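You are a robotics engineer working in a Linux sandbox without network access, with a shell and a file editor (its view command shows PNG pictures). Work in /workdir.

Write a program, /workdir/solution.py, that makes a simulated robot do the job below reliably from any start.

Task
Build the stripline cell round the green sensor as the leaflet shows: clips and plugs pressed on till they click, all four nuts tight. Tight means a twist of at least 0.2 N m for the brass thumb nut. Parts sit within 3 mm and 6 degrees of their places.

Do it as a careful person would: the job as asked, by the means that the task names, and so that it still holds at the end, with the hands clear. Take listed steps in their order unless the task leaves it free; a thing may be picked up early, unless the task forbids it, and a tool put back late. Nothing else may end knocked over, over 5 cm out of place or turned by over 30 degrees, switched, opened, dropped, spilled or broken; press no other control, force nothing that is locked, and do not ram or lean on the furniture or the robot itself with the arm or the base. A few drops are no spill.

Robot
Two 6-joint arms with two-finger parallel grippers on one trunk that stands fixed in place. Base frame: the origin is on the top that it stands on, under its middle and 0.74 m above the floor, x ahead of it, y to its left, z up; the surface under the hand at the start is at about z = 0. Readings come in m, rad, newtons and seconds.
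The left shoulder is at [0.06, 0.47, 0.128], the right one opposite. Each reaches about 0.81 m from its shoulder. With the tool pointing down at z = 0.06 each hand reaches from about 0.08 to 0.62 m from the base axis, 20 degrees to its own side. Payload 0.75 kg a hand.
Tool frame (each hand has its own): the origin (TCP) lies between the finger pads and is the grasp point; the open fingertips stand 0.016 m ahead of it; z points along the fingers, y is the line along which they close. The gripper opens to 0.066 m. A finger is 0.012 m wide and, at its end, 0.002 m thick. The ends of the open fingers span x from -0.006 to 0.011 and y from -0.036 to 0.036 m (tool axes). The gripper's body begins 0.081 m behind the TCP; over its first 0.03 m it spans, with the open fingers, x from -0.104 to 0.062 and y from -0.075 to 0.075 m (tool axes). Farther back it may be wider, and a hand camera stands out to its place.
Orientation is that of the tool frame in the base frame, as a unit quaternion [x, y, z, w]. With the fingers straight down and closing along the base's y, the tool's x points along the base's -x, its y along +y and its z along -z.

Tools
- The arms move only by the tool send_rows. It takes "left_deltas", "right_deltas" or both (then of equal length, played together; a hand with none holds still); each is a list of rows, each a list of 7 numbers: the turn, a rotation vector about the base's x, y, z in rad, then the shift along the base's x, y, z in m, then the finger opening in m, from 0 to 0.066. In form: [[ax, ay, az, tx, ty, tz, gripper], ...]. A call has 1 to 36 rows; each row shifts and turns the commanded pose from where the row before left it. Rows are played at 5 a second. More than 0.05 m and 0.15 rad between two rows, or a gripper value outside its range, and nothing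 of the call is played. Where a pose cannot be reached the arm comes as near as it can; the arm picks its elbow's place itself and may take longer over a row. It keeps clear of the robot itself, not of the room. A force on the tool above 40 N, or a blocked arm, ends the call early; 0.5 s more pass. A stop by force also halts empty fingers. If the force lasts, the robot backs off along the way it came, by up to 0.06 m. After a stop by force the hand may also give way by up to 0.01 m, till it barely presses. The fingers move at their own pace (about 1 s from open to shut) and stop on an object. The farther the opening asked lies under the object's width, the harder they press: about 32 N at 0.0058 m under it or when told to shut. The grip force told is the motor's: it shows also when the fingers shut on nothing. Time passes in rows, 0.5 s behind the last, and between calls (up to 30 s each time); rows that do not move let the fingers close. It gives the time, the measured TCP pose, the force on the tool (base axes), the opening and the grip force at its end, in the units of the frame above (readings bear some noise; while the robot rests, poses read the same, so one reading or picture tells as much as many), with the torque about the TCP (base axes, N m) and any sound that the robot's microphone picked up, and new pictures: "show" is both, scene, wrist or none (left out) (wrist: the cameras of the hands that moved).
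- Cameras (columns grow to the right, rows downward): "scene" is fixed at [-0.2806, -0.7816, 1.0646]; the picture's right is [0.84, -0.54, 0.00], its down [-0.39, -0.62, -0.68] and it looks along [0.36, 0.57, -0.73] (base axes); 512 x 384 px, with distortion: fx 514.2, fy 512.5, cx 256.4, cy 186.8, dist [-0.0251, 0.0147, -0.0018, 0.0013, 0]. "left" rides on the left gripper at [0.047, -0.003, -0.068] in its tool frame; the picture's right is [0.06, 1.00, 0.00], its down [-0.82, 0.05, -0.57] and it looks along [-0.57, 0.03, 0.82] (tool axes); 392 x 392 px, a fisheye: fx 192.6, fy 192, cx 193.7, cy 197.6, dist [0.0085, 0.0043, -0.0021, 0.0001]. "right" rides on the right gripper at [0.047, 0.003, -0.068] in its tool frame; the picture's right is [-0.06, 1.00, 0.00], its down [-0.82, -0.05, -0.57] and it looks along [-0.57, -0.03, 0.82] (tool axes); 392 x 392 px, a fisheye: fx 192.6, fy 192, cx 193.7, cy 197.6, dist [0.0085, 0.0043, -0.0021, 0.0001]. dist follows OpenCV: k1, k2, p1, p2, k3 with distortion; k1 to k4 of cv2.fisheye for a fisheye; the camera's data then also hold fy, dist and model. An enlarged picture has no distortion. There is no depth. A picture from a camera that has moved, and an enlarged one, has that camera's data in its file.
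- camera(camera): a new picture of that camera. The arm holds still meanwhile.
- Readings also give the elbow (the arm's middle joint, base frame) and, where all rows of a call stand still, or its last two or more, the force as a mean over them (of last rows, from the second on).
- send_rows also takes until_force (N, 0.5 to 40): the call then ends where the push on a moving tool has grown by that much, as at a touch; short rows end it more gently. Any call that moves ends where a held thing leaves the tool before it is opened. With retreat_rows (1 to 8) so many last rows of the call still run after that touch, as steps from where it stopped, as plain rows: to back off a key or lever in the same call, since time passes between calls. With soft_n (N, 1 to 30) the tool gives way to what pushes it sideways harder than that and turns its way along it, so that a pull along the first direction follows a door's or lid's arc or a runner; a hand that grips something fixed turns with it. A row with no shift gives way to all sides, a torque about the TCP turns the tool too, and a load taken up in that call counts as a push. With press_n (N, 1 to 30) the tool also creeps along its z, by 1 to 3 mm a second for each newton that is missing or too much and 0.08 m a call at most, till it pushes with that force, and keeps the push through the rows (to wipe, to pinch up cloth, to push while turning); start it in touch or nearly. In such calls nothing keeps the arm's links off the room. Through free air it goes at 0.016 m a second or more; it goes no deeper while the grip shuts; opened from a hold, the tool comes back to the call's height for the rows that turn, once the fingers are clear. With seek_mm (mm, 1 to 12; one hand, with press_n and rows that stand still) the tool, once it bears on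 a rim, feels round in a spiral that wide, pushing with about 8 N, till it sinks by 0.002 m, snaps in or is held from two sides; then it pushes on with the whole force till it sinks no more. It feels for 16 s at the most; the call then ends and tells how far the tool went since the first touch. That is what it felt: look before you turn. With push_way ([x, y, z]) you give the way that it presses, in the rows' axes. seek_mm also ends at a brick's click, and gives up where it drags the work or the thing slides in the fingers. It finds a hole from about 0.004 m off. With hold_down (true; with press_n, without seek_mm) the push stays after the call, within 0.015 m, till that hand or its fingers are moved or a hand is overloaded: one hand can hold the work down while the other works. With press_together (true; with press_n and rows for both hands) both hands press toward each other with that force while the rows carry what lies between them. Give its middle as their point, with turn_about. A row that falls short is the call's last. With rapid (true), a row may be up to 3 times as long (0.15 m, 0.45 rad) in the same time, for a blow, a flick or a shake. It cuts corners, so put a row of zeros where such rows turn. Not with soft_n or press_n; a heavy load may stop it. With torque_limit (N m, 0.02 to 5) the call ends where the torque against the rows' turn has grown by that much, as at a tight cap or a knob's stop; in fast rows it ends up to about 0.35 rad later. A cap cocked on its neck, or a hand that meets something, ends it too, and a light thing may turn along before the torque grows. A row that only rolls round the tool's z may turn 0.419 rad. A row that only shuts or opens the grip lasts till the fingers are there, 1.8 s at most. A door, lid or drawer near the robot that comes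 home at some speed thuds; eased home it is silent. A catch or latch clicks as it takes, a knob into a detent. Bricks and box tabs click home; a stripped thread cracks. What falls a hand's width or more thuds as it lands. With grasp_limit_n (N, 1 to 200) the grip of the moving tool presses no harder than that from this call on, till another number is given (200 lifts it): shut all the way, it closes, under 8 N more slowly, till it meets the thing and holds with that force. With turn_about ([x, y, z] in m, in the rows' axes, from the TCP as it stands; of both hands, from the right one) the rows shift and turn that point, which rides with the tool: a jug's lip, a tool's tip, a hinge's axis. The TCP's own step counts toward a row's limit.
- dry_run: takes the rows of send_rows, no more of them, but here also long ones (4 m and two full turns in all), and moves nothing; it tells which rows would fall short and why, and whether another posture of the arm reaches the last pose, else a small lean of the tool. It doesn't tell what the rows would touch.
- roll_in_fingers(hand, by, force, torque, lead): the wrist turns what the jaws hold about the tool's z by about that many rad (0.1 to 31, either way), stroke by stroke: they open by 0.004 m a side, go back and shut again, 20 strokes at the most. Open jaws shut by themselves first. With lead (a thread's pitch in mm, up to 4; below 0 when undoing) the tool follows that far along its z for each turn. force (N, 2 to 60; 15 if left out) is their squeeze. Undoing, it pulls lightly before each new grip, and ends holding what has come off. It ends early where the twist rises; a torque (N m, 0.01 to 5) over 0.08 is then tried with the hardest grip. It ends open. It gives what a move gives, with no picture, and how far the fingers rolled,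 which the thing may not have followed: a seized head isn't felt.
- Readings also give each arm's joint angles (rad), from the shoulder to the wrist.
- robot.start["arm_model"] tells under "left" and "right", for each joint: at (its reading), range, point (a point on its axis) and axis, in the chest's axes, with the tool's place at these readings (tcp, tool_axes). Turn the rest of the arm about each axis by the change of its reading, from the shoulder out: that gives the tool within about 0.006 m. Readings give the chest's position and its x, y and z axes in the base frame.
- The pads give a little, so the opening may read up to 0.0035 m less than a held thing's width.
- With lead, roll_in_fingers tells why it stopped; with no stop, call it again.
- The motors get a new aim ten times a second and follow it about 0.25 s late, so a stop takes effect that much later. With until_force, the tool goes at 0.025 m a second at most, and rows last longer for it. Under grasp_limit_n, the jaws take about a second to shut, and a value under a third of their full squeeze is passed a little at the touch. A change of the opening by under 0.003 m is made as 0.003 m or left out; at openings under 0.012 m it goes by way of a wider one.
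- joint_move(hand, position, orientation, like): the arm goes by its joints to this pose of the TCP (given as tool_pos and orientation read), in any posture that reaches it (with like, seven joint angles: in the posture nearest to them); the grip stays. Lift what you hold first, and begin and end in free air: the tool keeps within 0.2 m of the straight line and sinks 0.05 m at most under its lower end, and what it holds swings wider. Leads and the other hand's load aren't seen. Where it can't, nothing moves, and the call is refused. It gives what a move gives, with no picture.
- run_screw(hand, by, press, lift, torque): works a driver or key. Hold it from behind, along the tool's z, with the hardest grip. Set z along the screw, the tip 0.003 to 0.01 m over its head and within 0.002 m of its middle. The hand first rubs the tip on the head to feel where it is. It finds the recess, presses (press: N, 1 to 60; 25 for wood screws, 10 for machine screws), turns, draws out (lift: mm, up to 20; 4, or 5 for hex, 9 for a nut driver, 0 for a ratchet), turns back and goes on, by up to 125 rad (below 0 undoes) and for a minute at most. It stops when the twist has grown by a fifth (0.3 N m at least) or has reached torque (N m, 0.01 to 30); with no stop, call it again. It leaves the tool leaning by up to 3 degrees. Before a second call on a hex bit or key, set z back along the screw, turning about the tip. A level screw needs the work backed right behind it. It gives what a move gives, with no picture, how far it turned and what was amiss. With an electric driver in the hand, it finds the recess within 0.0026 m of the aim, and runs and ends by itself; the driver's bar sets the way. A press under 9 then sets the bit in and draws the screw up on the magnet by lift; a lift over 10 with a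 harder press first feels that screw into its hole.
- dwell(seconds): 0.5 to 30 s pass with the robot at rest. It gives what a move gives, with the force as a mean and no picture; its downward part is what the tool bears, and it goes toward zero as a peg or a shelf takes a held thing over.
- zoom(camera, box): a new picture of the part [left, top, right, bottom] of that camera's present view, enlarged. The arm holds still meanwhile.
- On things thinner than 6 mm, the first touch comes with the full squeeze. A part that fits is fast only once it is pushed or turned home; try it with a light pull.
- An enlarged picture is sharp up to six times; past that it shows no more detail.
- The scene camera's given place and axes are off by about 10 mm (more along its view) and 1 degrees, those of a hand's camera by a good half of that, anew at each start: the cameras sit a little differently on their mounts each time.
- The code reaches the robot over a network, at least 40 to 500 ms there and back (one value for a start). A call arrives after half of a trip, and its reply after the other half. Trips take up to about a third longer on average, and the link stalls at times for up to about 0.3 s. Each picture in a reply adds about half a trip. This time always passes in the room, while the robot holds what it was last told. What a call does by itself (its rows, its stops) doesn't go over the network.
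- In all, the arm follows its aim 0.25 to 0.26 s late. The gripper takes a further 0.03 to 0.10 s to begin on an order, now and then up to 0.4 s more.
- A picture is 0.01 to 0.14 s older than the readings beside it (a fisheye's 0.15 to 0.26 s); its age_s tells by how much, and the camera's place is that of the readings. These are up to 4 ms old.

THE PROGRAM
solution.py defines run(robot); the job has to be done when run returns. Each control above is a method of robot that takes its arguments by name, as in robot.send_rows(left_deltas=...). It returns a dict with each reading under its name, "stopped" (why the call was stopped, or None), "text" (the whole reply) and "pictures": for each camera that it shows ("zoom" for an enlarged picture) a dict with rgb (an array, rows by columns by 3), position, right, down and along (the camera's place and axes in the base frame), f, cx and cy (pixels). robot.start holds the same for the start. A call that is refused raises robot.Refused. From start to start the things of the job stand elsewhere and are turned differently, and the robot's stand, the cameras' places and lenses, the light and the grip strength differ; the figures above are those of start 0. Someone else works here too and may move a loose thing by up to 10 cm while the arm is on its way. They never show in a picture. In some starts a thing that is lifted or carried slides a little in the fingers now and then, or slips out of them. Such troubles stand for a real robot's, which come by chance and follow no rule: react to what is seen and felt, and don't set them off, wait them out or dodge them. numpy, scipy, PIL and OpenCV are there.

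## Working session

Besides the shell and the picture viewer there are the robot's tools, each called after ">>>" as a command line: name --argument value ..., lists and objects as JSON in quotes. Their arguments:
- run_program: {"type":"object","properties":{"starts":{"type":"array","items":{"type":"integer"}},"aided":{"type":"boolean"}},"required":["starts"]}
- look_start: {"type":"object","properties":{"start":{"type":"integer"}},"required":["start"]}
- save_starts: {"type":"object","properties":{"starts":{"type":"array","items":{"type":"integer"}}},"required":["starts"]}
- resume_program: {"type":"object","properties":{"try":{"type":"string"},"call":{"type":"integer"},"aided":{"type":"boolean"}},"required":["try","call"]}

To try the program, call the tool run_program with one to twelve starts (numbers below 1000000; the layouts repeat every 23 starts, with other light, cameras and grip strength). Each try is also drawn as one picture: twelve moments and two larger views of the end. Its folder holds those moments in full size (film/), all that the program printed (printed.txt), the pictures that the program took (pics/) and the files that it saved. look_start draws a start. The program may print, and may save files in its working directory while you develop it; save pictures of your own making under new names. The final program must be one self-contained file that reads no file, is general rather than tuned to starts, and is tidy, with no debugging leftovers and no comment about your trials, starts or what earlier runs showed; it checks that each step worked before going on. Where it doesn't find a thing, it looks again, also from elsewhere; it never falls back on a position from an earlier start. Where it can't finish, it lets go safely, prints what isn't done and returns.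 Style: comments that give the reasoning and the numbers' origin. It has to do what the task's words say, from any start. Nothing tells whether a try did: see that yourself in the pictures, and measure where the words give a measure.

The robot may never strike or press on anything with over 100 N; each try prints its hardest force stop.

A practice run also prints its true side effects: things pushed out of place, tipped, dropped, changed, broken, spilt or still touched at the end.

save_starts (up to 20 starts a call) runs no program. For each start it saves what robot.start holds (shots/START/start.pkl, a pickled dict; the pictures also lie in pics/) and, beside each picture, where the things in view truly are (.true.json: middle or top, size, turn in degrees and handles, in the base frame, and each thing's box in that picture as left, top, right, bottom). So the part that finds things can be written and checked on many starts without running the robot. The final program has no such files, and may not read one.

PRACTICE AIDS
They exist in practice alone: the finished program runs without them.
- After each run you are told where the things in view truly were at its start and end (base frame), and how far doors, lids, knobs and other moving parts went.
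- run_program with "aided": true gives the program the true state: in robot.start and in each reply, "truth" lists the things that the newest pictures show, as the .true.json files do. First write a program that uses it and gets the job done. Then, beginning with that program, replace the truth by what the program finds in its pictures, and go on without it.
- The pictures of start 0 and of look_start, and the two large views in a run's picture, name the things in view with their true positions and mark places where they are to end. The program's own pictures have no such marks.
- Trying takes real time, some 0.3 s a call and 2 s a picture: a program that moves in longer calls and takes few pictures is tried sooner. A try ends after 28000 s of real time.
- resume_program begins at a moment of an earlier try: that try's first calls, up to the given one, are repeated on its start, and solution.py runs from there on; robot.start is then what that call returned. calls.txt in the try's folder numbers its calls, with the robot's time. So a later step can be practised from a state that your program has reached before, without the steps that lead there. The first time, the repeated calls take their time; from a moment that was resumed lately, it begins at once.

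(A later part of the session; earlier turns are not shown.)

```bash
cd /workdir && cat src/38_view.py src/40_fit.py src/50_kin.py
```

```text
class View(Picture):
    """A picture from a hand's camera, with the place of that camera and of the fingers."""

    def __init__(self, data, arm):
        super().__init__(data)
        self.q, self.tool, self.mount, self.table_hue = arm.q, arm.pose, arm.mount, arm.table_hue
        self.fingers = fingers(round(2 * arm.width / MM) / 2)
        self.masked = None, None

    @property
    def camera(self):
        return self.tool @ self.mount

    @property
    def eye(self):
        return self.camera[:3, 3]

    @property
    def hand(self):
        return Body(self.fingers, self.tool)

    def odds(self):
        """How likely each pixel is to show each material."""
        off = np.stack([np.square((self.hue - self.table_hue - mean) / spread).sum(-1)
                        for mean, spread in zip(HUES, HUE_SPREADS)], -1)
        fit = (1 + off / 8) ** -5                        # long tails, for highlights and shadows
        fit /= fit.sum(-1, keepdims=True)
        return np.dstack([fit, fit[..., [GREY, BLACK, WOOD]].sum(-1)])      # what steel may mirror

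    def project(self, points):
        return self.pixel(apply(inverse(self.camera), points))

    def sight(self, uv):
        return self.ray(uv) @ self.camera[:3, :3].T

    def on_level(self, uv, z):
        rays = self.sight(uv)
        return self.eye + rays * ((z - self.eye[2]) / np.minimum(rays[..., 2:], -1e-3))

    def scale(self, point):
        """Pixels for each metre at this point."""
        return self.f[0] / max(norm(point - self.eye), 0.05)

    def near(self, points):
        """Which points are close enough, and seen steeply enough, for a part there to be made out."""
        return norm(points - self.eye, axis=-1) < min(0.45, 1.8 * self.eye[2])

    def covered(self, bodies, grow=0):
        """The pixels that these bodies or the fingers take up, or that lie outside the lens's circle."""
        coarse = self.grid[::2, ::2] + 0.5
        mask = (cast(bodies + [self.hand], self.eye, self.sight(coarse))[2] >= 0) | ~self.shows(coarse, 0)
        mask = cv2.resize(mask.astype(np.uint8), self.size.tolist(), interpolation=cv2.INTER_NEAREST)
        return cv2.dilate(mask, np.ones((2 * grow + 1,) * 2)) > 0

    def at(self, layer, uv):
        """The layer's values at the nearest pixels."""
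        u, v = np.moveaxis(np.clip(np.rint(uv), 0, self.size - 1).astype(int), -1, 0)
        return layer[v, u]

    def clear_of(self, bodies, points):
        """Which of the points are in the picture, with neither these bodies nor the fingers before them."""
        ahead = points - self.eye
        unhidden = cast(bodies + [self.hand], self.eye, unit(ahead))[0] > norm(ahead, axis=-1) - 0.3 * MM
        return unhidden & self.shows(self.project(points))


# ---------------------------------------------------------------------------------------------
# Fitting models to the edges in pictures

class Outline:
    """Where the targets' visible edges should lie in a view, and the materials to both sides of each."""

    def __init__(self, view, targets, others=None, pitch=4.0):
        eye = view.eye
        rows = [body.edges(eye, pitch / view.scale(body.middle)) for body in targets]
        p, t, out, sharp = (np.concatenate(column) for column in zip(*rows))
        uv = view.project(p)
        tangent = view.project(p + 1e-4 * t) - uv
        keep = norm(tangent, axis=1) * norm(p - eye, axis=1) > 0.15e-4 * view.f[0]      # not seen end on
        tangent = unit(tangent)
        normal = np.c_[-tangent[:, 1], tangent[:, 0]]
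        # One ray tells whether the edge is hidden, and one to each side what it should look like.
        sight = sharp + 2e-4 * out - eye
        rays = np.stack([unit(sight)] + [view.sight(view.project(sharp) + s * normal) for s in (-1.5, 1.5)])
        depth, material, _ = cast(targets, eye, rays)
        keep &= depth[0] > norm(sight, axis=1) - 3e-4
        self.whole = int(keep.sum())
        if others is not None:
            far, behind, _ = cast(others + [view.hand], eye, rays)
            keep &= view.shows(uv) & (far > norm(sight, axis=1) - 3e-4).all(0)
            material = np.where(far < depth, behind, material)
        self.p, self.uv, self.tangent, self.normal = p[keep], uv[keep], tangent[keep], normal[keep]
        self.materials = material[1:, keep].T
        self.count = int(keep.sum())


class Trace(Outline):
    """An outline with the picture's contrast across each of its edges."""
    STEP = 0.5                                           # px between the samples of a profile

    def __init__(self, view, targets, others, reach, pitch=4.0):
        super().__init__(view, targets, others, pitch)
        self.offsets = np.arange(-reach, reach + 1e-6, self.STEP)
        # How many pixels an edge moves across itself for each metre that its point moves.
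        self.slope = np.stack([np.sum((view.project(self.p + 1e-5 * d) - self.uv) * self.normal, 1)
                               for d in (X, Y, Z)], 1) / 1e-5
        self.contrast = self._contrast(view) if self.count else np.zeros((0, len(self.offsets)))

    def _contrast(self, view):
        across = np.r_[self.offsets[0] - self.STEP, self.offsets, self.offsets[-1] + self.STEP]
        grid = self.uv[:, None] + across[:, None] * self.normal[:, None]
        beyond = view.at(view.odds, grid[:, [0, -1]])    # where nothing known lies behind, it may be a tray
        sides = np.where((self.materials == TABLE) & (beyond[..., WOOD] > beyond[..., TABLE]), WOOD, self.materials)
        profile = np.mean([view.sample(view.soft, grid + s * self.tangent[:, None]) for s in (-1.2, 0, 1.2)], 0)
        change = (profile[:, 2:] - profile[:, :-2]) / (2 * self.STEP)

        def stress_hue(v):                               # shading changes brightness, but hardly the hue
            return v - 0.5 * v.mean(-1, keepdims=True)

        change = stress_hue(change)
        expected = stress_hue(TONES[sides[:, 1]] - TONES[sides[:, 0]])
        along = np.einsum("ijk,ik->ij", change, unit(expected))
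        telling = norm(expected, axis=1) > 2.5
        size = np.where(telling[:, None], np.maximum(along, 0), 0.7 * norm(change, axis=-1))
        return size * view.shows(grid[:, 1:-1], 1)

    def match(self, guess, spread):
        """Where each edge most likely lies (px from its model), given a guess, and how far to trust it."""
        c = self.contrast
        padded = np.pad(c, ((0, 0), (1, 1)), mode="edge")
        left, right = padded[:, :-2], padded[:, 2:]
        peak = (c > left) & (c >= right)
        place = self.offsets + self.STEP * np.clip(0.5 * (left - right) / np.minimum(left - 2 * c + right, -1e-9), -1, 1)
        strength = peak * c ** 2 / (c ** 2 + 0.25 ** 2) * c / (c.max(1, keepdims=True) + 1e-9)
        odds = strength * np.exp(-0.5 * ((place - guess[:, None]) / spread) ** 2)
        total = odds.sum(1)
        return (odds * place).sum(1) / (total + 1e-12), total / (total + 0.15)

    def jacobian(self, origin):
        """Edge shift for a (shift, turn about origin) of the model."""
        return np.c_[self.slope, np.cross(self.p - origin, self.slope)]


def solve_edges(traces, jacobians, prior, offset, spreads):
    """Most likely step of the unknowns, their information matrix and each edge's trust.

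    `prior` is the information on the unknowns and `offset` how far they already are from its mean.
    The match window narrows from round to round, so that wrong edges drop out.
    """
    step = np.zeros(len(offset))
    for spread in spreads:
        info, pull, trusts = prior.copy(), -prior @ offset, []
        for trace, J in zip(traces, jacobians):
            place, trust = trace.match(J @ step, spread)
            weight = trust / max(1.0, spread) ** 2
            info = info + J.T @ (J * weight[:, None])
            pull = pull + J.T @ (weight * place)
            trusts.append(trust)
        step = np.linalg.solve(info, pull)
    return step, info, np.concatenate(trusts)


def narrowing(reach):
    """Match windows (px) for round after round, from `reach` down to under a pixel."""
    rounds = []
    while reach > 1.2:
        rounds.append(reach * np.array([1, 0.8, 0.65, 0.55, 0.5]))
        reach /= 2
    return rounds + [np.array([1.2, 1, 0.8, 0.8])]


def fit_body(views, body, others, prior, reach, mean=None):
    """The body where its edges fit the views, the information on its middle's pose, and the edges' mean trust.

    `prior` is the information on the pose `mean` beforehand, and `reach` (m) how far off an edge may be.
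    """
    to_middle = frame(p=body.own_middle)
    mean = (body.pose if mean is None else mean) @ to_middle
    scales = np.array([view.scale(body.middle) for view in views])
    for spreads in narrowing(reach * scales.max()):
        traces = [Trace(view, [body], others, 2 * spreads[0] * scale / scales.max() + 1, max(4, spreads[0]))
                  for view, scale in zip(views, scales)]
        step, info, trust = solve_edges(traces, [trace.jacobian(body.middle) for trace in traces], prior,
                                        gap(body.pose @ to_middle, mean), spreads)
        body = body.moved(nudged(body.pose @ to_middle, step) @ inverse(to_middle))
    # Steel may mirror just what lies behind it, so those of its edges that don't show are not held against the fit.
    steel = np.concatenate([(trace.materials == STEEL).any(1) for trace in traces])
    return body, info, trust.sum() / (np.where(steel, trust, 1).sum() + 5)


def colour_match(view, body, others):
    """How well the picture has the body's colours where it should show, and what share of it does show."""
    corners = view.project(body.corners)
    uv = np.stack(np.meshgrid(*np.linspace(corners.min(0), corners.max(0), 24).T), -1).reshape(-1, 2)
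    rays = view.sight(uv)
    depth, material, which = cast([body], view.eye, rays)
    telling = (which == 0) & (material != STEEL)
    shown = telling & (depth < cast(others + [view.hand], view.eye, rays)[0]) & view.shows(uv)
    if not shown.any():
        return 0.0, 0.0
    odds = view.at(view.odds, uv[shown] + AROUND[:, None, :2]).max(0)       # blur mixes the colours at a rim
    return odds[np.arange(shown.sum()), material[shown]].mean(), shown.sum() / telling.sum()


def boundary(view, inner, outer, materials, same=False):
    """How well pairs of pixels show the given materials inside and something else outside.

    Another shade of the same material counts by half, unless that is the `same` that should lie behind.
    """
    def odds(uv):
        return np.take_along_axis(view.at(view.odds, uv), np.broadcast_to(materials, uv.shape[:-1])[..., None], -1)[..., 0]
    contrast = np.square(view.at(view.soft, inner) - view.at(view.soft, outer)).sum(-1)
    return odds(inner) * np.maximum(1 - odds(outer), (1 if same else 0.5) * contrast / (contrast + 1))


def slide(view, body, shifts, margin, unknown, ground):
    """How well the body's outline fits when moved by each of the shifts, judged `margin` px to both sides of it."""
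    outline = Outline(view, [body], pitch=max(2 * margin, 3))
    rim = (outline.materials == TABLE).sum(1) == 1
    inward = outline.normal[rim] * np.where(outline.materials[rim, 0] == TABLE, margin, -margin)[:, None]
    inner, outer = (outline.uv[rim] + s * inward + shifts[:, None] for s in SIGNS)
    blind = view.at(unknown, inner) | view.at(unknown, outer) | ~view.shows(inner, 0)
    return np.where(blind, 0.3, boundary(view, inner, outer, outline.materials[rim].max(1), ground == GREY)).mean(1)


# ---------------------------------------------------------------------------------------------
# Kinematics

JOINTS = [0, 1, 3, 4, 5, 6]                              # the third of the seven readings is no joint


class Chain:
    """The arm as its motors know it: waist, shoulder, elbow, and a wrist whose three axes meet."""

    def __init__(self, model, chest):
        shoulder, elbow, wrist = np.array(model["point"])[[1, 3, 5]]
        self.shoulder = shoulder + chest
        self.lengths = norm(elbow - shoulder), norm(wrist - elbow), norm(model["tcp"] - wrist)
        self.limits = np.array(model["range"])[JOINTS]
        sense = model["axis"][0][2]                      # the left arm is the right one's mirror image
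        self.senses = np.array([sense, 1, 1, sense, 1, sense])
        outward = about(Z, sense * model["at"][0]) @ X
        self.bend = np.arctan2((elbow - shoulder) @ outward, (elbow - shoulder)[2]) - model["at"][1]

    def links(self, q):
        """Elbow, wrist and tool pose."""
        a = np.moveaxis(q * self.senses, -1, 0)
        waist = about(Z, a[0])
        elbow = self.shoulder + self.lengths[0] * (waist @ about(Y, a[1] + self.bend))[..., 2]
        forearm = waist @ about(Y, a[1] + a[2])
        wrist = elbow + self.lengths[1] * forearm[..., 2]
        R = forearm @ about(Z, a[3]) @ about(Y, a[4]) @ about(Z, a[5])
        return elbow, wrist, frame(R, wrist + self.lengths[2] * R[..., 2])

    def pose(self, q):
        return self.links(q)[2]

    def levers(self, q):
        """How far out the tool is from each of the joints that bear its weight: shoulder, elbow and wrist."""
        pitches = np.stack([q[..., 1] + self.bend, q[..., 1] + q[..., 2], q[..., 1] + q[..., 2] + q[..., 4]], -1)
        return np.cumsum((np.sin(pitches) * self.lengths)[..., ::-1], -1)[..., ::-1] @ np.eye(6)[[1, 2, 4]]

    def solve(self, T):
        """Joint angles with the elbow up and the wrist bent down. Out of reach, the elbow is straight."""
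        upper, fore, hand = self.lengths
        d = T[..., :3, 3] - hand * T[..., :3, 2] - self.shoulder
        waist, out, far = np.arctan2(d[..., 1], d[..., 0]), np.hypot(d[..., 0], d[..., 1]), norm(d, axis=-1)
        first = np.arctan2(out, d[..., 2]) - np.arccos(np.clip((upper**2 + far**2 - fore**2) / (2 * upper * far), -1, 1))
        second = np.arctan2(out - upper * np.sin(first), d[..., 2] - upper * np.cos(first))
        W = np.swapaxes(about(Z, waist) @ about(Y, second), -1, -2) @ T[..., :3, :3]
        return self.senses * np.stack([waist, first - self.bend, second - first + self.bend,
                                       np.arctan2(W[..., 1, 2], W[..., 0, 2]), np.arccos(np.clip(W[..., 2, 2], -1, 1)),
                                       np.arctan2(W[..., 2, 1], -W[..., 2, 0])], -1)

    def room(self, q):
        """How far the joints are from their ends, a stretched elbow or a straight wrist (rad; below 0: beyond)."""
        ends = np.minimum(q - self.limits[:, 0], self.limits[:, 1] - q).min(-1) - 0.03
        return np.min([ends, q[..., 2] - self.bend - 0.3, q[..., 4] - 0.3, 2.0 - np.abs(q[..., 3])], 0)

    def refine(self, q, spread, read):
        """Joint angles that are known to within `spread`, refined by a tool pose that was read to 0.1 mm."""
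        misses = gap(self.pose(q + 1e-5 * np.eye(7, 6, -1)), read) / np.repeat([0.08 * MM, 0.0008], 3)
        J = (misses[1:] - misses[0]).T / 1e-5
        return q - np.linalg.solve(J.T @ J + np.eye(6) / spread**2, J.T @ misses[0])


class Bent:
    """The arm as it truly is: the chain with its errors, which are learnt from views of the base plate."""
    # Standard deviations: joint zeros; the base's shift and tilt; joint scales; sag of the shoulder,
    # elbow and wrist for each metre of lever; the hand's shift and turn on the wrist.
    SIGMAS = np.r_[0.03, 0.02, 0.02, 0.07, 0.05, 0.03, [3 * MM] * 3, 0.01, 0.01, 0.001,
                   [0.005] * 5, 0.01, 0.01, 0.02, 0.7 * MM, 0.7 * MM, 1.5 * MM, 0.003, 0.003, 0.001]
    MIDDLE = np.array([1.0, 0.4, 1.2, 0.0, 1.5])        # a posture over the bench

    def __init__(self, chain, errors=np.zeros(len(SIGMAS))):
        self.chain, self.errors = chain, errors
        self.base = nudged(frame(p=chain.shoulder), errors[6:12]) @ frame(p=-chain.shoulder)
        self.hand = nudged(frame(), errors[20:26])

    def _slip(self, q):
        e = self.errors
        slip = np.zeros_like(q) + e[:6]
        slip[..., :5] += e[12:17] * (q[..., :5] - self.MIDDLE)
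        return slip + self.chain.levers(q) * (e[17:20] @ np.eye(6)[[1, 2, 4]])

    def pose(self, q):
        return self.base @ self.chain.pose(q + self._slip(q)) @ self.hand

    def solve(self, T):
        true = self.chain.solve(inverse(self.base) @ T @ inverse(self.hand))
        return true - self._slip(true - self._slip(true))
```

```bash
cd /workdir && cat src/60_arm.py src/65_calib.py
```

```text
# ---------------------------------------------------------------------------------------------
# Moving an arm and looking with it

OPEN = 0.066
CHEST = np.array([0, 0, 0.128])


class Trouble(Exception):
    """A step went wrong in a way that a new look and a new try may put right."""


def pointing(yaw, lean=np.zeros(3)):
    """Tool axes with the fingers down, turned about the vertical, then by the rotation vector `lean`."""
    return turn(lean) @ about(Z, yaw) @ about(Y, np.pi)


class Arm:
    # Friction lets each joint rest this far to either side of its command (measured by small reversals).
    PLAY = np.array([4, 12, 7, 2, 1.5, 4]) * 0.001
    SAG = np.array([0, 0.04, 0.03, 0, 0.02, 0])         # rad that a joint hangs below its command, for each metre of lever
    STIFFNESS = np.array([43, 265, 227, 78, 37, 10])    # N m for each rad between a joint and its command

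    def __init__(self, robot, side):
        self.robot, self.side = robot, side
        self.sign = 1 if side == "left" else -1
        self.chain = Chain(robot.start["arm_model"][side], CHEST)
        self.bent = Bent(self.chain)
        self.trim = frame()                              # what the last look found the model to be off by, here
        self.lag = np.zeros(6)                           # how far friction or a touch holds each joint back
        self.grip = OPEN
        self.held = None                                 # the part in the fingers, with its pose in the tool frame
        self.shunned = []                                # tool poses at which something went wrong
        self.clicks = 0
        self.note(robot.start)
        self.aim = self.q - self.sag(self.q)             # the robot's command, in joint angles
        first = Picture(robot.start["pictures"][side])
        self.told_mount = inverse(self.chain.pose(self.q)) @ told_pose(robot.start["pictures"][side])
        self.mount = fit_mount(first, self.told_mount, self.width)
        hue = first.hue[first.shows(first.grid)]         # most of what is both blue and lit is the bench top
        self.table_hue = np.median(hue[(hue[:, 1] - hue[:, 0] > 0.25) & (hue[:, 2] > 3.9)], 0)

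    def note(self, reply):
        def read(name):
            return reply[f"{self.side}_{name}"]
        tool = frame(Rotation.from_quat(read("orientation")).as_matrix(), read("tool_pos"))
        self.q = self.chain.refine(np.array(read("joint angles"))[JOINTS], 0.0005, tool)      # read to 1 mrad
        self.width, self.force = read("gripper_width"), np.array(read("wrist_force"))
        self.twist = read("wrist_torque") @ tool[:3, 2]
        self.clicks += bool(re.search("heard:.*(snap|click)", reply["text"]))
        return reply

    @property
    def pose(self):
        return self.trim @ self.bent.pose(self.q)

    def sag(self, q):
        return self.SAG * self.chain.levers(q)

    def solve(self, T):
        return self.bent.solve(inverse(self.trim) @ T)

    def room(self, q):
        """How far a posture is from what the arm can't or mustn't do (rad; below 0: beyond)."""
        room = self.chain.room(q)
        if self.side == "left":
            # A shelf stands just beside this arm's foot. When the upper arm, 0.3 m long and 0.04 m thick,
            # leans back, it has to stay over that foot.
            outward = (0.02 - 0.3 * np.sin(q[..., 1])) * np.sin(q[..., 0])
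            room = np.minimum(room, (0.065 - outward) / 0.1)
        return room

    def link_points(self, q):
        """Points along the middle of the forearm and the wrist."""
        elbow, wrist, tool = self.chain.links(q)
        palm = tool[..., :3, 3] - 0.14 * tool[..., :3, 2]
        return np.stack([elbow + s * (wrist - elbow) for s in np.linspace(0, 1, 9)] + [(wrist + palm) / 2, palm], -2)

    def send(self, rows, **options):
        rows = [[*map(float, np.r_[row[3:], row[:3]]), float(self.grip)] for row in rows]
        reply = self.note(self.robot.send_rows(**{f"{self.side}_deltas": rows}, **options))
        if reply["stopped"]:                             # the robot then takes its measured pose for the command
            self.aim, self.lag = self.q, self.sag(self.q)
        return reply

    def command(self, joints, rest, touching):
        """Pull the joints toward these angles, a row for each, and let `rest` more rows pass.

        In free air, a joint that ends farther than its play from there only shows an error of the model.
        When `touching` something, that distance is pressure, and the next move has to give it back.
        """
        aims = self.aim + (joints - self.q - self.lag) - (self.sag(joints) - self.sag(self.q + self.lag))
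        poses, rows = self.chain.pose(np.vstack([self.aim, aims])), []
        for row in list(gap(poses[1:], poses[:-1])) + [np.zeros(6)] * rest:
            pieces = int(max(norm(row[:3]) / 0.048, norm(row[3:]) / 0.145)) + 1
            rows += [row / pieces] * pieces
        for i in range(0, len(rows), 36):
            stopped = self.send(rows[i:i + 36])["stopped"]
            if stopped:
                raise Trouble(f"the {self.side} arm stopped: {stopped}")
        self.aim = aims[-1]
        self.lag = joints[-1] - self.q if touching else np.clip(joints[-1] - self.q, -self.PLAY, self.PLAY)

    def roll(self, angle, **options):
        """Turn the last joint alone, about the tool's z; gives False if a stop cut that short."""
        axis = self.chain.pose(self.aim)[:3, 2]
        n = int(abs(angle) / 0.41) + 1
        if self.send([np.r_[0, 0, 0, axis * angle / n]] * n, **options)["stopped"]:
            return False
        self.aim = self.aim + np.eye(6)[5] * self.chain.senses[5] * angle
        return True

    def settle_aim(self):
        """Command the pose outright that the rows are reckoned to have led to; a stop leaves that in doubt."""
        T = self.chain.pose(self.aim)
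        self.note(self.robot.joint_move(hand=self.side, position=T[:3, 3].tolist(), like=np.insert(self.aim, 2, 0).tolist(),
                                        orientation=Rotation.from_matrix(T[:3, :3]).as_quat().tolist()))
        self.lag = np.clip(self.aim + self.sag(self.q) - self.q, -self.PLAY, self.PLAY)

    def follow(self, path, rest=1, touching=False):
        """Pass through these joint angles, and take up the play of each joint that turns back."""
        lag, ahead, commands = np.clip(self.lag, -self.PLAY, self.PLAY), self.q, []
        for q in path:
            moves = np.abs(q - ahead) > 0.0006           # about the readings' own error
            lag = np.where(moves, self.PLAY * np.sign(q - ahead), lag)
            ahead = np.where(moves, q, ahead)
            commands.append(q + lag)
        self.command(np.array(commands), rest, touching)

    def bear(self, force, slide=np.zeros(3)):
        """Push straight down with this force (N) on what the tool touches, and slide on it; with none, just ease off.

        A command that merely lies deeper would also push sideways, by a fifth of the force or more. So each
        joint is set off by just what its own share of the load takes, with 0.4 for the sliding friction.
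        """
        _, J = derivative(lambda q: self.chain.pose(q)[:3, 3], self.q)
        offset = force * (0.4 * unit(slide) - Z) @ J / self.STIFFNESS + self.solve(shifted(self.pose, slide)) - self.solve(self.pose)
        goal = self.q + offset + np.clip(offset, -self.PLAY, self.PLAY)
        rows = 2 + int(force / 6 + norm(slide) / MM)
        self.command(np.linspace(self.q + self.lag, goal, rows + 1)[1:], 2 if force else 0, True)

    def line(self, T, step=0.02, touching=False):
        """Go straight to T, by `step` a row; gives how far the tool ends above T."""
        start = self.pose
        way = gap(T, start)
        n = int(np.ceil(max(norm(way[:3]) / step, norm(way[3:]) / 0.1, 1)))
        self.follow(self.solve(nudged(start, np.outer(np.arange(1, n + 1) / n, way))), 1, touching)
        return self.pose[2, 3] - T[2, 3]

    def reach(self, T, aside, upright, step=0.01):
        """Go to T, and correct till the tool is this near to it. Any move scatters by about 0.8 mm each way."""
        for _ in range(3):
            if abs(self.line(T, step)) < upright and norm((T - self.pose)[:2, 3]) < aside:
                break

    def set_grip(self, opening):
        self.grip = opening
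        self.send([np.zeros(6)])

    def feels(self, kind):
        """Whether the shut fingers are as far apart as this kind is wide; their pads give by about 1.3 mm."""
        return abs(self.width + 1.3 * MM - kind.width) < 3.5 * MM

    def joint_path(self, corners):
        """Joint angles along straight stretches between the corners, in rows of 35 mm and 0.11 rad at most."""
        path = []
        for a, b in zip(corners, corners[1:]):
            fine = np.linspace(a, b, 9)
            poses = self.chain.pose(fine)
            steps = gap(poses[1:], poses[:-1])
            n = 8 * max(norm(steps[:, :3], axis=1).max() / 0.035, norm(steps[:, 3:], axis=1).max() / 0.11)
            path += list(np.linspace(a, b, int(n) + 2)[1:])

    def view(self, data):
        """The joints creep a little after a move; the camera's place tells where they have got to."""
        q = self.chain.refine(self.q, 0.01, told_pose(data) @ inverse(self.told_mount))
        self.q, self.lag = q, self.lag + self.q - q
        return View(data, self)

    def look(self):
        return self.view(self.robot.camera(camera=self.side)["pictures"][self.side])

    def zoom(self, view, points):
        """An enlarged picture of the region round these points."""
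        uv = view.project(points)
        middle = (uv.min(0) + uv.max(0)) / 2
        half = np.clip(0.5 * np.ptp(uv, axis=0).max() + 4, 33, 120)   # more than six times shows nothing new
        middle = np.clip(middle, half, view.size - half)
        region = [int(round(v)) for v in np.r_[middle - half, middle + half]]
        return self.view(self.robot.zoom(camera=self.side, box=region)["pictures"]["zoom"])

    def gaze(self, target, distance, R):
        """The tool pose with axes R that has the target well in view, above the fingers in the picture."""
        eye = target - distance * (R @ unit([-0.15, 0, 1]))
        return frame(R, eye - R @ self.mount[:3, 3])


# ---------------------------------------------------------------------------------------------
# Calibration: the camera against the fingers, and the arm against the base plate

# Edges of a finger that always stand against the bench (mm, tool axes, y from the pad): its tip, the back
# of its pad and its outer front. Each has the number of samples and the side on which the finger lies.
FINGER_EDGES = [((4.9, 0, 16), (0.5, 0, 16), 5, 1), ((-3.2, 0.5, 10.7), (-25.5, 6.7, -50), 20, 1),
                ((8.8, 2.3, 14.5), (16.6, 19.8, -25), 16, -1)]


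def fit_mount(picture, told, width):
    """The camera's true pose in the tool frame, from where the open fingers lie in its picture."""
    points, along, sides = [], [], []
    for s in (1, -1):
        for a, b, n, side in FINGER_EDGES:
            points += list((np.linspace(a, b, n) * MM + Y * width / 2) * [1, s, 1])
            along += [unit(np.subtract(b, a)) * [1, s, 1]] * n
            sides += [s * side] * n
    points, along, sides = np.array(points), np.array(along), np.array(sides)
    grey = picture.soft.mean(2)

    def outline(step):
        into = inverse(nudged(told, step))
        uv = picture.pixel(apply(into, points))
        tangent = unit(picture.pixel(apply(into, points + 1e-4 * along)) - uv)
        return uv, tangent[:, ::-1] * [-1, 1] * sides[:, None]

    def profiles(step, offsets):
        uv, normal = outline(step)
        return picture.sample(grey, uv[:, None] + offsets[:, None] * normal[:, None])

    # The mount may be 11 mm off, many pixels, so it is first sought on a grid.
    grid = np.mgrid[-12:12.1:1.5, -9:9.1:1.5, -15:15.1:3].reshape(3, -1).T * MM
    step = max((np.r_[shift, 0, 0, 0] for shift in grid),
               key=lambda s: np.clip(np.diff(profiles(s, np.array([-2.5, 2.5]))), -2, 2).sum())
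    prior = certainty([5 * MM] * 3, [0.005] * 3)
    for reach in (8, 6, 4, 3, 2, 2):
        offsets = np.arange(-reach - 2, reach + 2.1, 0.5)
        levels = profiles(step, offsets)
        rise = np.gradient(levels, axis=1)
        best = 4 + (rise[:, 4:-4] * (levels[:, :-8] < 9)).argmax(1)   # 9: the root of a black finger's level
        before, peak, after = (rise[np.arange(len(best)), best + k] for k in (-1, 0, 1))
        found = offsets[best] + 0.25 * np.clip((before - after) / np.minimum(before - 2 * peak + after, -1e-9), -2, 2)
        uv, normal = outline(step)
        _, J = derivative(lambda s: np.sum(outline(s)[0] * normal, 1), step)
        weight = ((peak > 0.15) & picture.shows(uv, 5)) / (1 + (found / (0.2 * reach)) ** 2) / 0.5
        step = step + np.linalg.solve(prior + J.T @ (J * weight[:, None]), J.T @ (weight * found) - prior @ step)
    return nudged(told, step)


def fit_camera(views, targets, others, sigmas, reach):
    """Move views taken from one place to where the targets' edges fit; gives the information on it and their trust."""
    prior, guess = certainty([sigmas[0]] * 3, [sigmas[1]] * 3), views[0].camera
    finest = max(view.f[0] for view in views)
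    for spreads in narrowing(reach):
        traces = [Trace(view, targets, others, 2 * spreads[0] * view.f[0] / finest + 1) for view in views]
        step, info, trust = solve_edges(traces, [-trace.jacobian(views[0].eye) for trace in traces], prior,
                                        gap(views[0].camera, guess), spreads)
        for view in views:
            view.tool = nudged(view.camera, step) @ inverse(view.mount)
    return info - prior, trust.sum() / (len(trust) + 10)


def rings(view, colour):
    """Pixels of what may be the ring round a jack: spots of its colour with grey plate on all sides."""
    seen = ~view.covered([])
    count, labels, stats, _ = cv2.connectedComponentsWithStats(np.uint8(seen & (view.odds[..., MATERIALS.index(colour)] > 0.5)))
    spots = []
    for i in np.flatnonzero((stats[:, cv2.CC_STAT_AREA] > 20) & (stats[:, cv2.CC_STAT_AREA] < 3000)):
        blob = np.uint8(labels == i)
        around = seen & (cv2.dilate(blob, np.ones((9, 9))) > cv2.dilate(blob, np.ones((5, 5))))
        if around.any() and view.odds[around, GREY].mean() > 0.5:
            spots.append(stats[i, :2] + (stats[i, 2:4] - 1) / 2)
    return spots


def sight_plate(view, plate):
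    """The camera's pose as seen from the plate, with its information; None unless the plate fits well."""
    tools = [view.tool]
    for pair in itertools.product(rings(view, "red"), rings(view, "blue")):
        # The rings' known distance gives the camera's height, and their places its shift and turn.
        red, blue = view.on_level(np.array(pair), PLATE_TOP)
        scale = 2 * JACK_Y * MM / norm(blue - red)
        if 0.8 < scale < 1.25:
            seen = frame(about(Z, np.arctan2(red[0] - blue[0], blue[1] - red[1])),
                         view.eye + scale * ((red + blue) / 2 - view.eye))
            tools.append(plate.pose @ inverse(seen) @ view.tool)
    best, best_trust = None, 0.55
    for tool in tools[::-1]:
        trial = copy.copy(view)
        trial.tool = tool
        info, trust = fit_camera([trial], [plate], [], (0.02, 0.1), 8)
        if trust > best_trust:
            best, best_trust = (trial.camera, info), trust
        if trust > 0.68:
            break
    return best


class Calibration:
    """All sightings of the plate so far, and the arms' errors and the plate's pose that explain them best."""
    SCATTER = np.diag(np.r_[[0.3 * MM] * 3, [0.0015] * 3] ** 2)      # what the arm model leaves unexplained

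    def __init__(self, arms, plate):
        self.arms, self.plate, self.sightings = arms, plate, {arm: [] for arm in arms}

    def add(self, arm, q, camera, info):
        spread = np.linalg.inv(info + certainty([0.05] * 3, [0.3] * 3)) + self.SCATTER
        self.sightings[arm].append((q, inverse(self.plate.pose) @ camera, np.linalg.cholesky(np.linalg.inv(spread)).T))

    def solve(self, free_plate=False):
        n = len(Bent.SIGMAS)
        x = np.concatenate([self.plate.at[:2], [yaw_of(self.plate.pose)]] + [arm.bent.errors for arm in self.arms])
        prior = certainty([1.0 if free_plate else 1e-7] * 3, *[Bent.SIGMAS] * len(self.arms))
        mean = np.r_[x[:3], np.zeros(len(x) - 3)]
        for _ in range(4 if free_plate else 1):
            info, pull = prior.copy(), prior @ (mean - x)
            for k, arm in enumerate(self.arms):
                if not self.sightings[arm]:
                    continue
                q, seen, whiten = map(np.array, zip(*self.sightings[arm]))

                def misses(v):
                    miss = gap(Bent(arm.chain, v[3:]).pose(q) @ arm.mount, flat(v[0], v[1], PLATE_TOP, v[2]) @ seen)
                    return (whiten @ miss[..., None])[..., 0]
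                own = np.r_[0:3, 3 + k * n:3 + (k + 1) * n]
                miss, J = derivative(misses, x[own])
                # A view that is far off the others (over 4 sigma in all) counts for less.
                weight = 1 / np.maximum(1, norm(miss, axis=1) / 4) if not free_plate or _ > 1 else np.ones(len(miss))
                info[np.ix_(own, own)] += np.einsum("v,vij,vik->jk", weight, J, J)
                pull[own] -= np.einsum("v,vij,vi->j", weight, J, miss)
                arm.misses = norm(miss, axis=1)
            x = x + np.linalg.solve(info, pull)
        self.plate.pose = flat(x[0], x[1], PLATE_TOP, x[2])
        for k, arm in enumerate(self.arms):
            arm.bent = Bent(arm.chain, x[3 + k * n:3 + (k + 1) * n])
```

```bash
cd /workdir && cat src/87_skills.py src/90_run.py
```

```text
class Fitter(Worker):
    """Taking parts up and putting them on."""
    last_spot = np.array([0.25, 0, 0])                   # where a part was last handled, missed or lost

    def direct_plan(self, part, relief, ways):
        """The best way to bring the part straight to a seat that is still open, or None."""
        kind, plans = part.kind, []
        for seat in self.bench.open_seats(kind):
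            goals = self.plate.pose @ seat @ (SPINS if kind.round else HALF_TURNS)
            plans.append(best_plan(ways, goals, relief, kind.entry + 0.03))
        return cheapest(plans)

    def relay_plan(self, part, relief, ways):
        """The best way to set the part down elsewhere, to be taken anew by the other hand or from another side."""
        plans = []
        for stops in itertools.islice(self.bench.free_places(part.kind, relief), 14):
            for stop in stops:
                plan = best_plan(ways, stop.pose @ spins_of(stop), relief, 0.04)
                if plan:
                    onward = self.direct_plan(stop, relief, ways_to_take(self.arms, stop, relief))
                    # A part that stands on its head may have to be laid down and then turned round as well.
                    plan.cost += onward.cost if onward else 20 + norm(stop.middle - self.plate.at) - stop.pose[2, 2]
                    plan.direct = False
                    plans.append(plan)
            if sum(plan.cost < 6 for plan in plans) > 3:
                break
        return cheapest(plans)

    def plan(self, part, aside=False, holder=None):
        """How to go on with this part, loose or in the `holder`'s fingers; with `aside`, only to another loose place."""
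        relief = self.bench.relief([] if holder else [part])
        ways = [Plan(0, holder, part, frame(), inverse(part.pose), None)] if holder else ways_to_take(self.arms, part, relief)
        direct = None if aside else self.direct_plan(part, relief, ways)
        if direct and direct.cost < 4:
            return direct
        relay = self.relay_plan(part, relief, ways)
        return direct if direct and (not relay or direct.cost < relay.cost + 0.5) else relay

    def examine(self, arm, part):
        """The loose part as it lies now, from close above it; None if it isn't there."""
        kind, others = part.kind, self.bench.bodies([part])
        view = arm.look()
        if kind.large:
            seen = settle([view], part, others, 6 * MM)
        else:
            view = arm.zoom(view, part.middle + (1.2 * part.radius + 6 * MM) * AROUND)
            near = norm(view.grid - view.project(part.middle), axis=-1) < (0.4 * part.radius + 6 * MM) * view.scale(part.middle)
            leads = guesses(view, kind, kind.rests, near, view.covered([]), [], part.bottom)
            fits = [settle([view], part, others, 4 * MM), best_fit([view], leads, others)]
            seen = max(filter(None, fits), key=lambda fit: fit.trust + 0.03 * (fit is fits[0]))
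        return seen if seen.trust > 0.35 else None

    def approach(self, plan, replan):
        """Hover over the part till a close look bears the plan out; gives the plan as it then stands."""
        for _ in range(4):
            arm, hover = plan.arm, shifted(plan.pick, Z * 0.045)
            arm.grip = opening_for(plan.part.kind)
            self.travel(arm, hover)
            seen = self.examine(arm, plan.part)
            self.bench.replace(plan.part, seen)
            self.last_spot = plan.part.middle
            if not seen:
                self.bench.phantoms.append(plan.part)
                raise Trouble(f"the {plan.part.kind.name} is no longer where it was")
            before, plan = plan, replan(seen)
            if not plan:
                raise Trouble(f"the {seen.kind.name} lies where it can't be taken")
            change = gap(plan.pick, before.pick)
            if plan.arm is arm and norm(change[:3]) < 15 * MM and norm(change[3:]) < 25 * DEG:
                return plan
        raise Trouble(f"the {seen.kind.name} looks different from each side")

    def grip(self, arm, part, pick):
        """Come down round the part and shut the fingers on it."""
        if norm(gap(pick, arm.pose)[[0, 1, 3, 4, 5]] * [1, 1, 0.05, 0.05, 0.05]) > 4 * MM:
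            arm.line(shifted(pick, Z * 0.04))
        # The arm is soft: if a finger lands on the part, 12 mm more of the way press with only some 12 N.
        landing = part.corners[:, 2].max() - apply(pick, FINGER[0])[:, 2].min()
        if landing > 15 * MM and arm.line(shifted(pick, Z * (landing - 12 * MM)), 0.012, True) > 9 * MM:
            raise Trouble(f"a finger landed on the {part.kind.name}")
        arm.reach(pick, 1.6 * MM, 1.5 * MM)
        arm.set_grip(0)
        if not arm.feels(part.kind):
            raise Trouble(f"the fingers did not get the {part.kind.name}")

    def take(self, plan):
        arm, part = plan.arm, plan.part
        try:
            self.grip(arm, part, plan.pick)
        except Trouble:
            arm.shunned.append(plan.pick)
            raise
        # The pads centre the part and square it to themselves; only within their plane does it stay as it was.
        planned = inverse(plan.grip)
        arm.held = part.moved(nudged(planned, gap(inverse(arm.pose) @ plan.start, planned) * [1, 0, 1, 0, 1, 0]))
        self.bench.replace(part, None)
        if part.kind is PILLAR and part.rest is UPRIGHT and part.bottom > 4 * MM:
            self.bench.pegs.append(Body(PEG, flat(*part.at)))
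        arm.line(shifted(arm.pose, Z * 0.04), 0.01)

    def check_hold(self, arm, view):
        """Measure how the part sits in the fingers."""
        held = arm.held.moved(view.tool @ arm.held.pose)
        views = [view] if held.kind.large else [arm.zoom(view, held.middle + 1.1 * held.radius * AROUND)]
        axes, fits = np.kron(np.eye(2), view.tool[:3, :3]), []
        for shift, tilt, reach in ((1, 1, 2), (4, 10, 8)):      # as it was gripped, or after a slide (mm, degrees, mm)
            prior = certainty(np.array([shift, 0.4, shift]) * MM, np.array([0.5, tilt, 0.5]) * DEG)
            fit, _, trust = fit_body(views, held, [], axes @ prior @ axes.T, reach * MM)
            fit.trust = trust * colours_agree(views, fit, [])
            fits.append(fit)
        self.fits = fits
        held = fits[bool(fits[1].trust > fits[0].trust + 0.05)]
        arm.held = held.moved(inverse(view.tool) @ held.pose)

    def take_aim(self, arm, view, spot):
        """Trim the arm's model so that it agrees with the plate as seen from here."""
        views = [view, arm.zoom(view, spot + 0.025 * AROUND)]
        held = [arm.held.moved(view.tool @ arm.held.pose)] if arm.held else []
        _, trust = fit_camera(views, [self.plate], held + self.bench.built, (3 * MM, 0.01), 12)
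        arm.trim = view.tool @ inverse(arm.bent.pose(view.q))
        return trust

    def insert(self, arm, goal):
        """Bring the held part over its pin, stud or socket and down onto its seat."""
        kind = arm.held.kind

        def above(height, aside=np.zeros(2)):
            return shifted(goal, np.r_[aside, height]) @ inverse(arm.held.pose)

        def offset():
            return (arm.pose @ arm.held.pose - goal)[:3, 3]

        # The chamfers catch a part that comes within about 1.2 mm. Where a light tap finds it blocked, the true
        # place is not that near, and the next tap goes to where it then most likely is.
        places = np.mgrid[-16:17, -16:17].transpose(1, 2, 0) * 0.25 * MM
        odds = (1 + np.square(places / MM).sum(-1) / 3) ** -3
        self.travel(arm, above(kind.entry + 0.03))
        for attempt in range(12):
            if attempt % 3 == 0:
                if attempt:
                    arm.line(above(kind.entry + 0.03))
                view = arm.look()
                self.check_hold(arm, view)
                self.take_aim(arm, view, goal[:3, 3] + Z * kind.entry)
            aim = places.reshape(-1, 2)[ndimage.gaussian_filter(odds, 3).argmax()]
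            arm.reach(above(kind.entry + 5 * MM, aim), 1.5 * MM, 3.5 * MM)
            arm.line(above(kind.entry - 6 * MM, aim), 4 * MM, True)
            if kind is SENSOR:
                # Its nest has no chamfer. Rubbed across it, the sensor tips in; rubbed along it, it drops in.
                for way in (X, -X, Y, -Y):
                    arm.bear(7, (goal[:3, :3] @ way * 3 * MM - offset()) * [1, 1, 0])
            elif kind.entry + 2.5 * MM > offset()[2] > kind.entry - 3 * MM:
                arm.bear(7)
            if offset()[2] < kind.entry - 3 * MM:
                break
            odds *= 1 - 0.8 * np.exp(-np.square((places - offset()[:2]) / (1.2 * MM)).sum(-1))
        else:
            arm.shunned.append(above(0))
            raise Trouble(f"the {kind.name} does not go on")
        if kind.entry > 0.02:
            arm.line(above(7 * MM, offset()[:2]), 0.01, True)
        for _ in range(2):                               # friction may hold it back by some millimetres
            if offset()[2] > kind.proud + 1.5 * MM:
                arm.line(above(kind.proud - 2 * MM, offset()[:2]), 4 * MM, True)
        if offset()[2] > kind.proud + 0.012:
            raise Trouble(f"the {kind.name} sticks half way")

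    def set_down(self, arm, goal):
        """Put the held part on the bench. Its height is known to 3 mm, so the arm aims that much lower."""
        self.travel(arm, shifted(goal, Z * 0.035) @ inverse(arm.held.pose))
        self.check_hold(arm, arm.look())
        for height in (5 * MM, -3 * MM):
            arm.line(shifted(goal, Z * height) @ inverse(arm.held.pose), 8 * MM, True)
        arm.bear(4)

    def let_go(self, arm, opening):
        arm.bear(0)
        arm.held = None
        arm.set_grip(opening)
        self.lift(arm)

    def lift(self, arm):
        """Rise by 40 mm. A command that lay deep in what was touched may need a second move to get there."""
        above = shifted(arm.pose, Z * 0.04)
        if arm.line(above) < -0.015:
            arm.line(above)

    def hand_for(self, poses, opening, but=()):
        """The arm, and the one of these tool poses, that suit each other best."""
        relief = self.bench.relief(but)
        costs = np.array([pose_costs(arm, poses, relief, opening, 0.04) for arm in self.arms])
        if np.isinf(costs.min()):
            raise Trouble("neither hand can get there")
        side, best = np.unravel_index(costs.argmin(), costs.shape)
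        return self.arms[side], poses[best]

    def press_home(self, part):
        """Press on the part's top with the shut fingertips; in a grip it would slide from about 22 N on."""
        top = np.r_[part.at[:2], part.corners[:, 2].max()]
        tips = frame(p=-FINGER[0][:2].mean(0))
        poses = np.concatenate([frame(p=top) @ SPINS @ frame(pointing(0, Y * lean * DEG)) @ tips for lean in (0, -10, 10)])
        arm, pose = self.hand_for(poses, 0, [part])
        arm.grip, before = 0, arm.clicks
        self.travel(arm, shifted(pose, Z * 0.035))
        self.take_aim(arm, arm.look(), top)
        arm.reach(shifted(pose, Z * 6 * MM), 1.5 * MM, 3 * MM)
        arm.line(shifted(pose, Z * -2 * MM), 4 * MM, True)
        for force in (18, 30):                           # push fits take up to 25 N; the robot stops at 40 N
            if arm.clicks == before:
                arm.bear(force)
        arm.bear(0)
        self.lift(arm)
        if arm.clicks == before:
            arm.shunned.append(pose)
            raise Trouble(f"the {part.kind.name} does not click")

    def screw(self, nut):
        """Run the nut down and tighten it; gives how far it turned (rad) before it was snug."""
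        arm, pose = self.hand_for(nut.pose @ SPINS @ grip_on(NUT, 0), opening_for(NUT), [nut])
        # The wrist turns 3.05 rad each way. It begins wound back, and a stroke leaves it room to tighten.
        stroke, q = 5.0, arm.bent.solve(pose)
        pose = pose @ frame(about(Z, -2.9 - q[5] * arm.chain.senses[5]))
        arm.grip, turned = opening_for(NUT), 0
        self.travel(arm, shifted(pose, Z * 0.04))
        arm.settle_aim()
        self.take_aim(arm, arm.look(), nut.at)
        self.grip(arm, nut, pose)
        for count in range(12):
            if count % 3 == 0:                           # the thread takes only under a light push
                arm.bear(6)
            start = arm.q[5]
            snug = not arm.roll(stroke, torque_limit=0.15)
            turned += abs(arm.q[5] - start)
            if snug or count % 3 == 0:
                arm.bear(0)
            if snug:
                break
            arm.set_grip(opening_for(NUT))
            arm.roll(-stroke)
            arm.set_grip(0)
            if not arm.feels(NUT):
                raise Trouble("a nut has come off its stud")
        # The twist that is read has 0.06 N m of friction in it and 0.03 of noise. At about 0.45 N m the
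        # pads ride over the nut's twelve corners, so 0.7 rad in small steps show the most that it will take.
        twists = [0, 0]
        while snug and len(twists) < 16 and sorted(twists)[-2] < 0.36:
            arm.roll(0.05)
            twists.append(-arm.twist)
        self.let_go(arm, opening_for(NUT))
        if sorted(twists)[-2] < 0.3:
            raise Trouble("a nut does not get tight")
        return turned


class Builder(Fitter):
    """The leaflet's steps, each tried anew while there is hope."""

    def __init__(self, robot):
        super().__init__(robot)
        self.troubles = (Trouble, robot.Refused)
        self.done = []

    def persist(self, step, *arguments, tries=5):
        """Do a step; after a trouble, get the hands free of the work and begin it again."""
        for attempt in range(tries):
            try:
                return step(*arguments)
            except self.troubles as trouble:
                print(f"Trouble: {trouble}")
                self.recover()
                if attempt == tries - 1:
                    raise

    def recover(self):
        for arm in self.arms:
            if arm in self.parked:
                continue
            with contextlib.suppress(*self.troubles):
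                arm.bear(0)
                if arm.held and not arm.feels(arm.held.kind):
                    arm.held, self.last_spot = None, arm.pose[:3, 3]
                if not arm.held and arm.grip < arm.width - 2 * MM:      # shut on something that it isn't to carry
                    arm.set_grip(min(arm.width + 0.01, OPEN))
                if arm.pose[2, 3] < 0.16:
                    self.lift(arm)

    def fetch(self, kind, aside):
        """Take up a part of this kind; gives the plan for it."""
        def replan(part):
            return self.plan(part, aside)
        if not self.bench.lying(kind):
            self.hunt(kind, self.last_spot)
        parts = self.bench.lying(kind)
        plan = cheapest(map(replan, parts))
        if not plan:                                     # a wrong find or a stale map: only a new look can tell
            self.last_spot = parts[0].middle
            self.bench.replace(parts[0], None)
            raise Trouble(f"the {kind.name} lies where it can't be taken")
        plan = self.approach(plan, replan)
        self.take(plan)
        return plan

    def move(self, kind, aside=False):
        """Bring a part of this kind a stage on; gives it if it is then on its seat."""
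        arm = next((arm for arm in self.arms if arm.held), None)
        plan = self.plan(arm.held, aside, arm) if arm else self.fetch(kind, aside)
        if not plan:
            raise Trouble(f"the {kind.name} can't be put anywhere as it is held")
        arm, clicks = plan.arm, plan.arm.clicks
        (self.insert if plan.direct else self.set_down)(arm, plan.goal)
        part = Part(kind, shifted(plan.goal, Z * kind.proud * plan.direct))
        self.bench.loose.append(part)
        self.let_go(arm, opening_for(kind))
        part.clicked = arm.clicks > clicks
        if plan.direct:
            self.check_seat(arm, part)
            return part

    def check_seat(self, arm, part):
        """Count the part as built in if a look shows it where it was put."""
        seen = self.examine(arm, part)
        self.bench.replace(part, None)
        self.bench.built.append(part)

    def fit(self, kind):
        """Put one part of this kind on its seat, by way of the bench where no hand can do it in one go."""
        for _ in range(4):
            part = self.move(kind)
            if part:
                return part
        raise Trouble(f"no way was found to bring the {kind.name} to its seat")

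    def uncover_strip(self):
        """The roof may have slid onto the strip, and may hide it."""
        roofs, strips = self.bench.lying(ROOF), self.bench.lying(STRIP)
        under = Relief.of(roofs)
        if not strips or any(under.top(apply(strip.pose, STRIP.points), 2 * MM).any() for strip in strips):
            self.move(ROOF, aside=True)

    def build(self):
        self.persist(self.take_stock, tries=2)
        for kind in STEPS:
            if kind is STRIP:
                self.persist(self.uncover_strip)
            for _ in kind.seats:
                part = self.persist(self.fit, kind, tries=8)
                if kind in (CLIP, *PLUGS) and not part.clicked:
                    self.persist(self.press_home, part)
                if kind is NUT:
                    self.persist(self.screw, part)
                    part.pose = shifted(part.pose, Z * -4 * MM)
            if kind is NUT:
                self.go_round([part for part in self.bench.built if part.kind is NUT])
            self.done.append(kind)

    def go_round(self, nuts):
        """One nut can tip the roof, and come loose when the others draw it down: go round till none gives."""
        for _ in range(3):
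            if max([self.persist(self.screw, nut) for nut in nuts]) < 1.5:
                return
        raise Trouble("the nuts keep coming loose")

    def clear_off(self):
        """Put down what is still held, and take the hands away."""
        for arm in self.arms:
            with contextlib.suppress(*self.troubles):
                if arm.held:
                    self.persist(self.move, arm.held.kind, True, tries=2)
            with contextlib.suppress(*self.troubles):
                self.persist(self.park, arm, tries=2)


def run(robot):
    builder = Builder(robot)
    try:
        builder.build()
        print("The cell is built.")
    except builder.troubles:
        print("Not done:", ", ".join(kind.name for kind in STEPS if kind not in builder.done))
    builder.clear_off()
```

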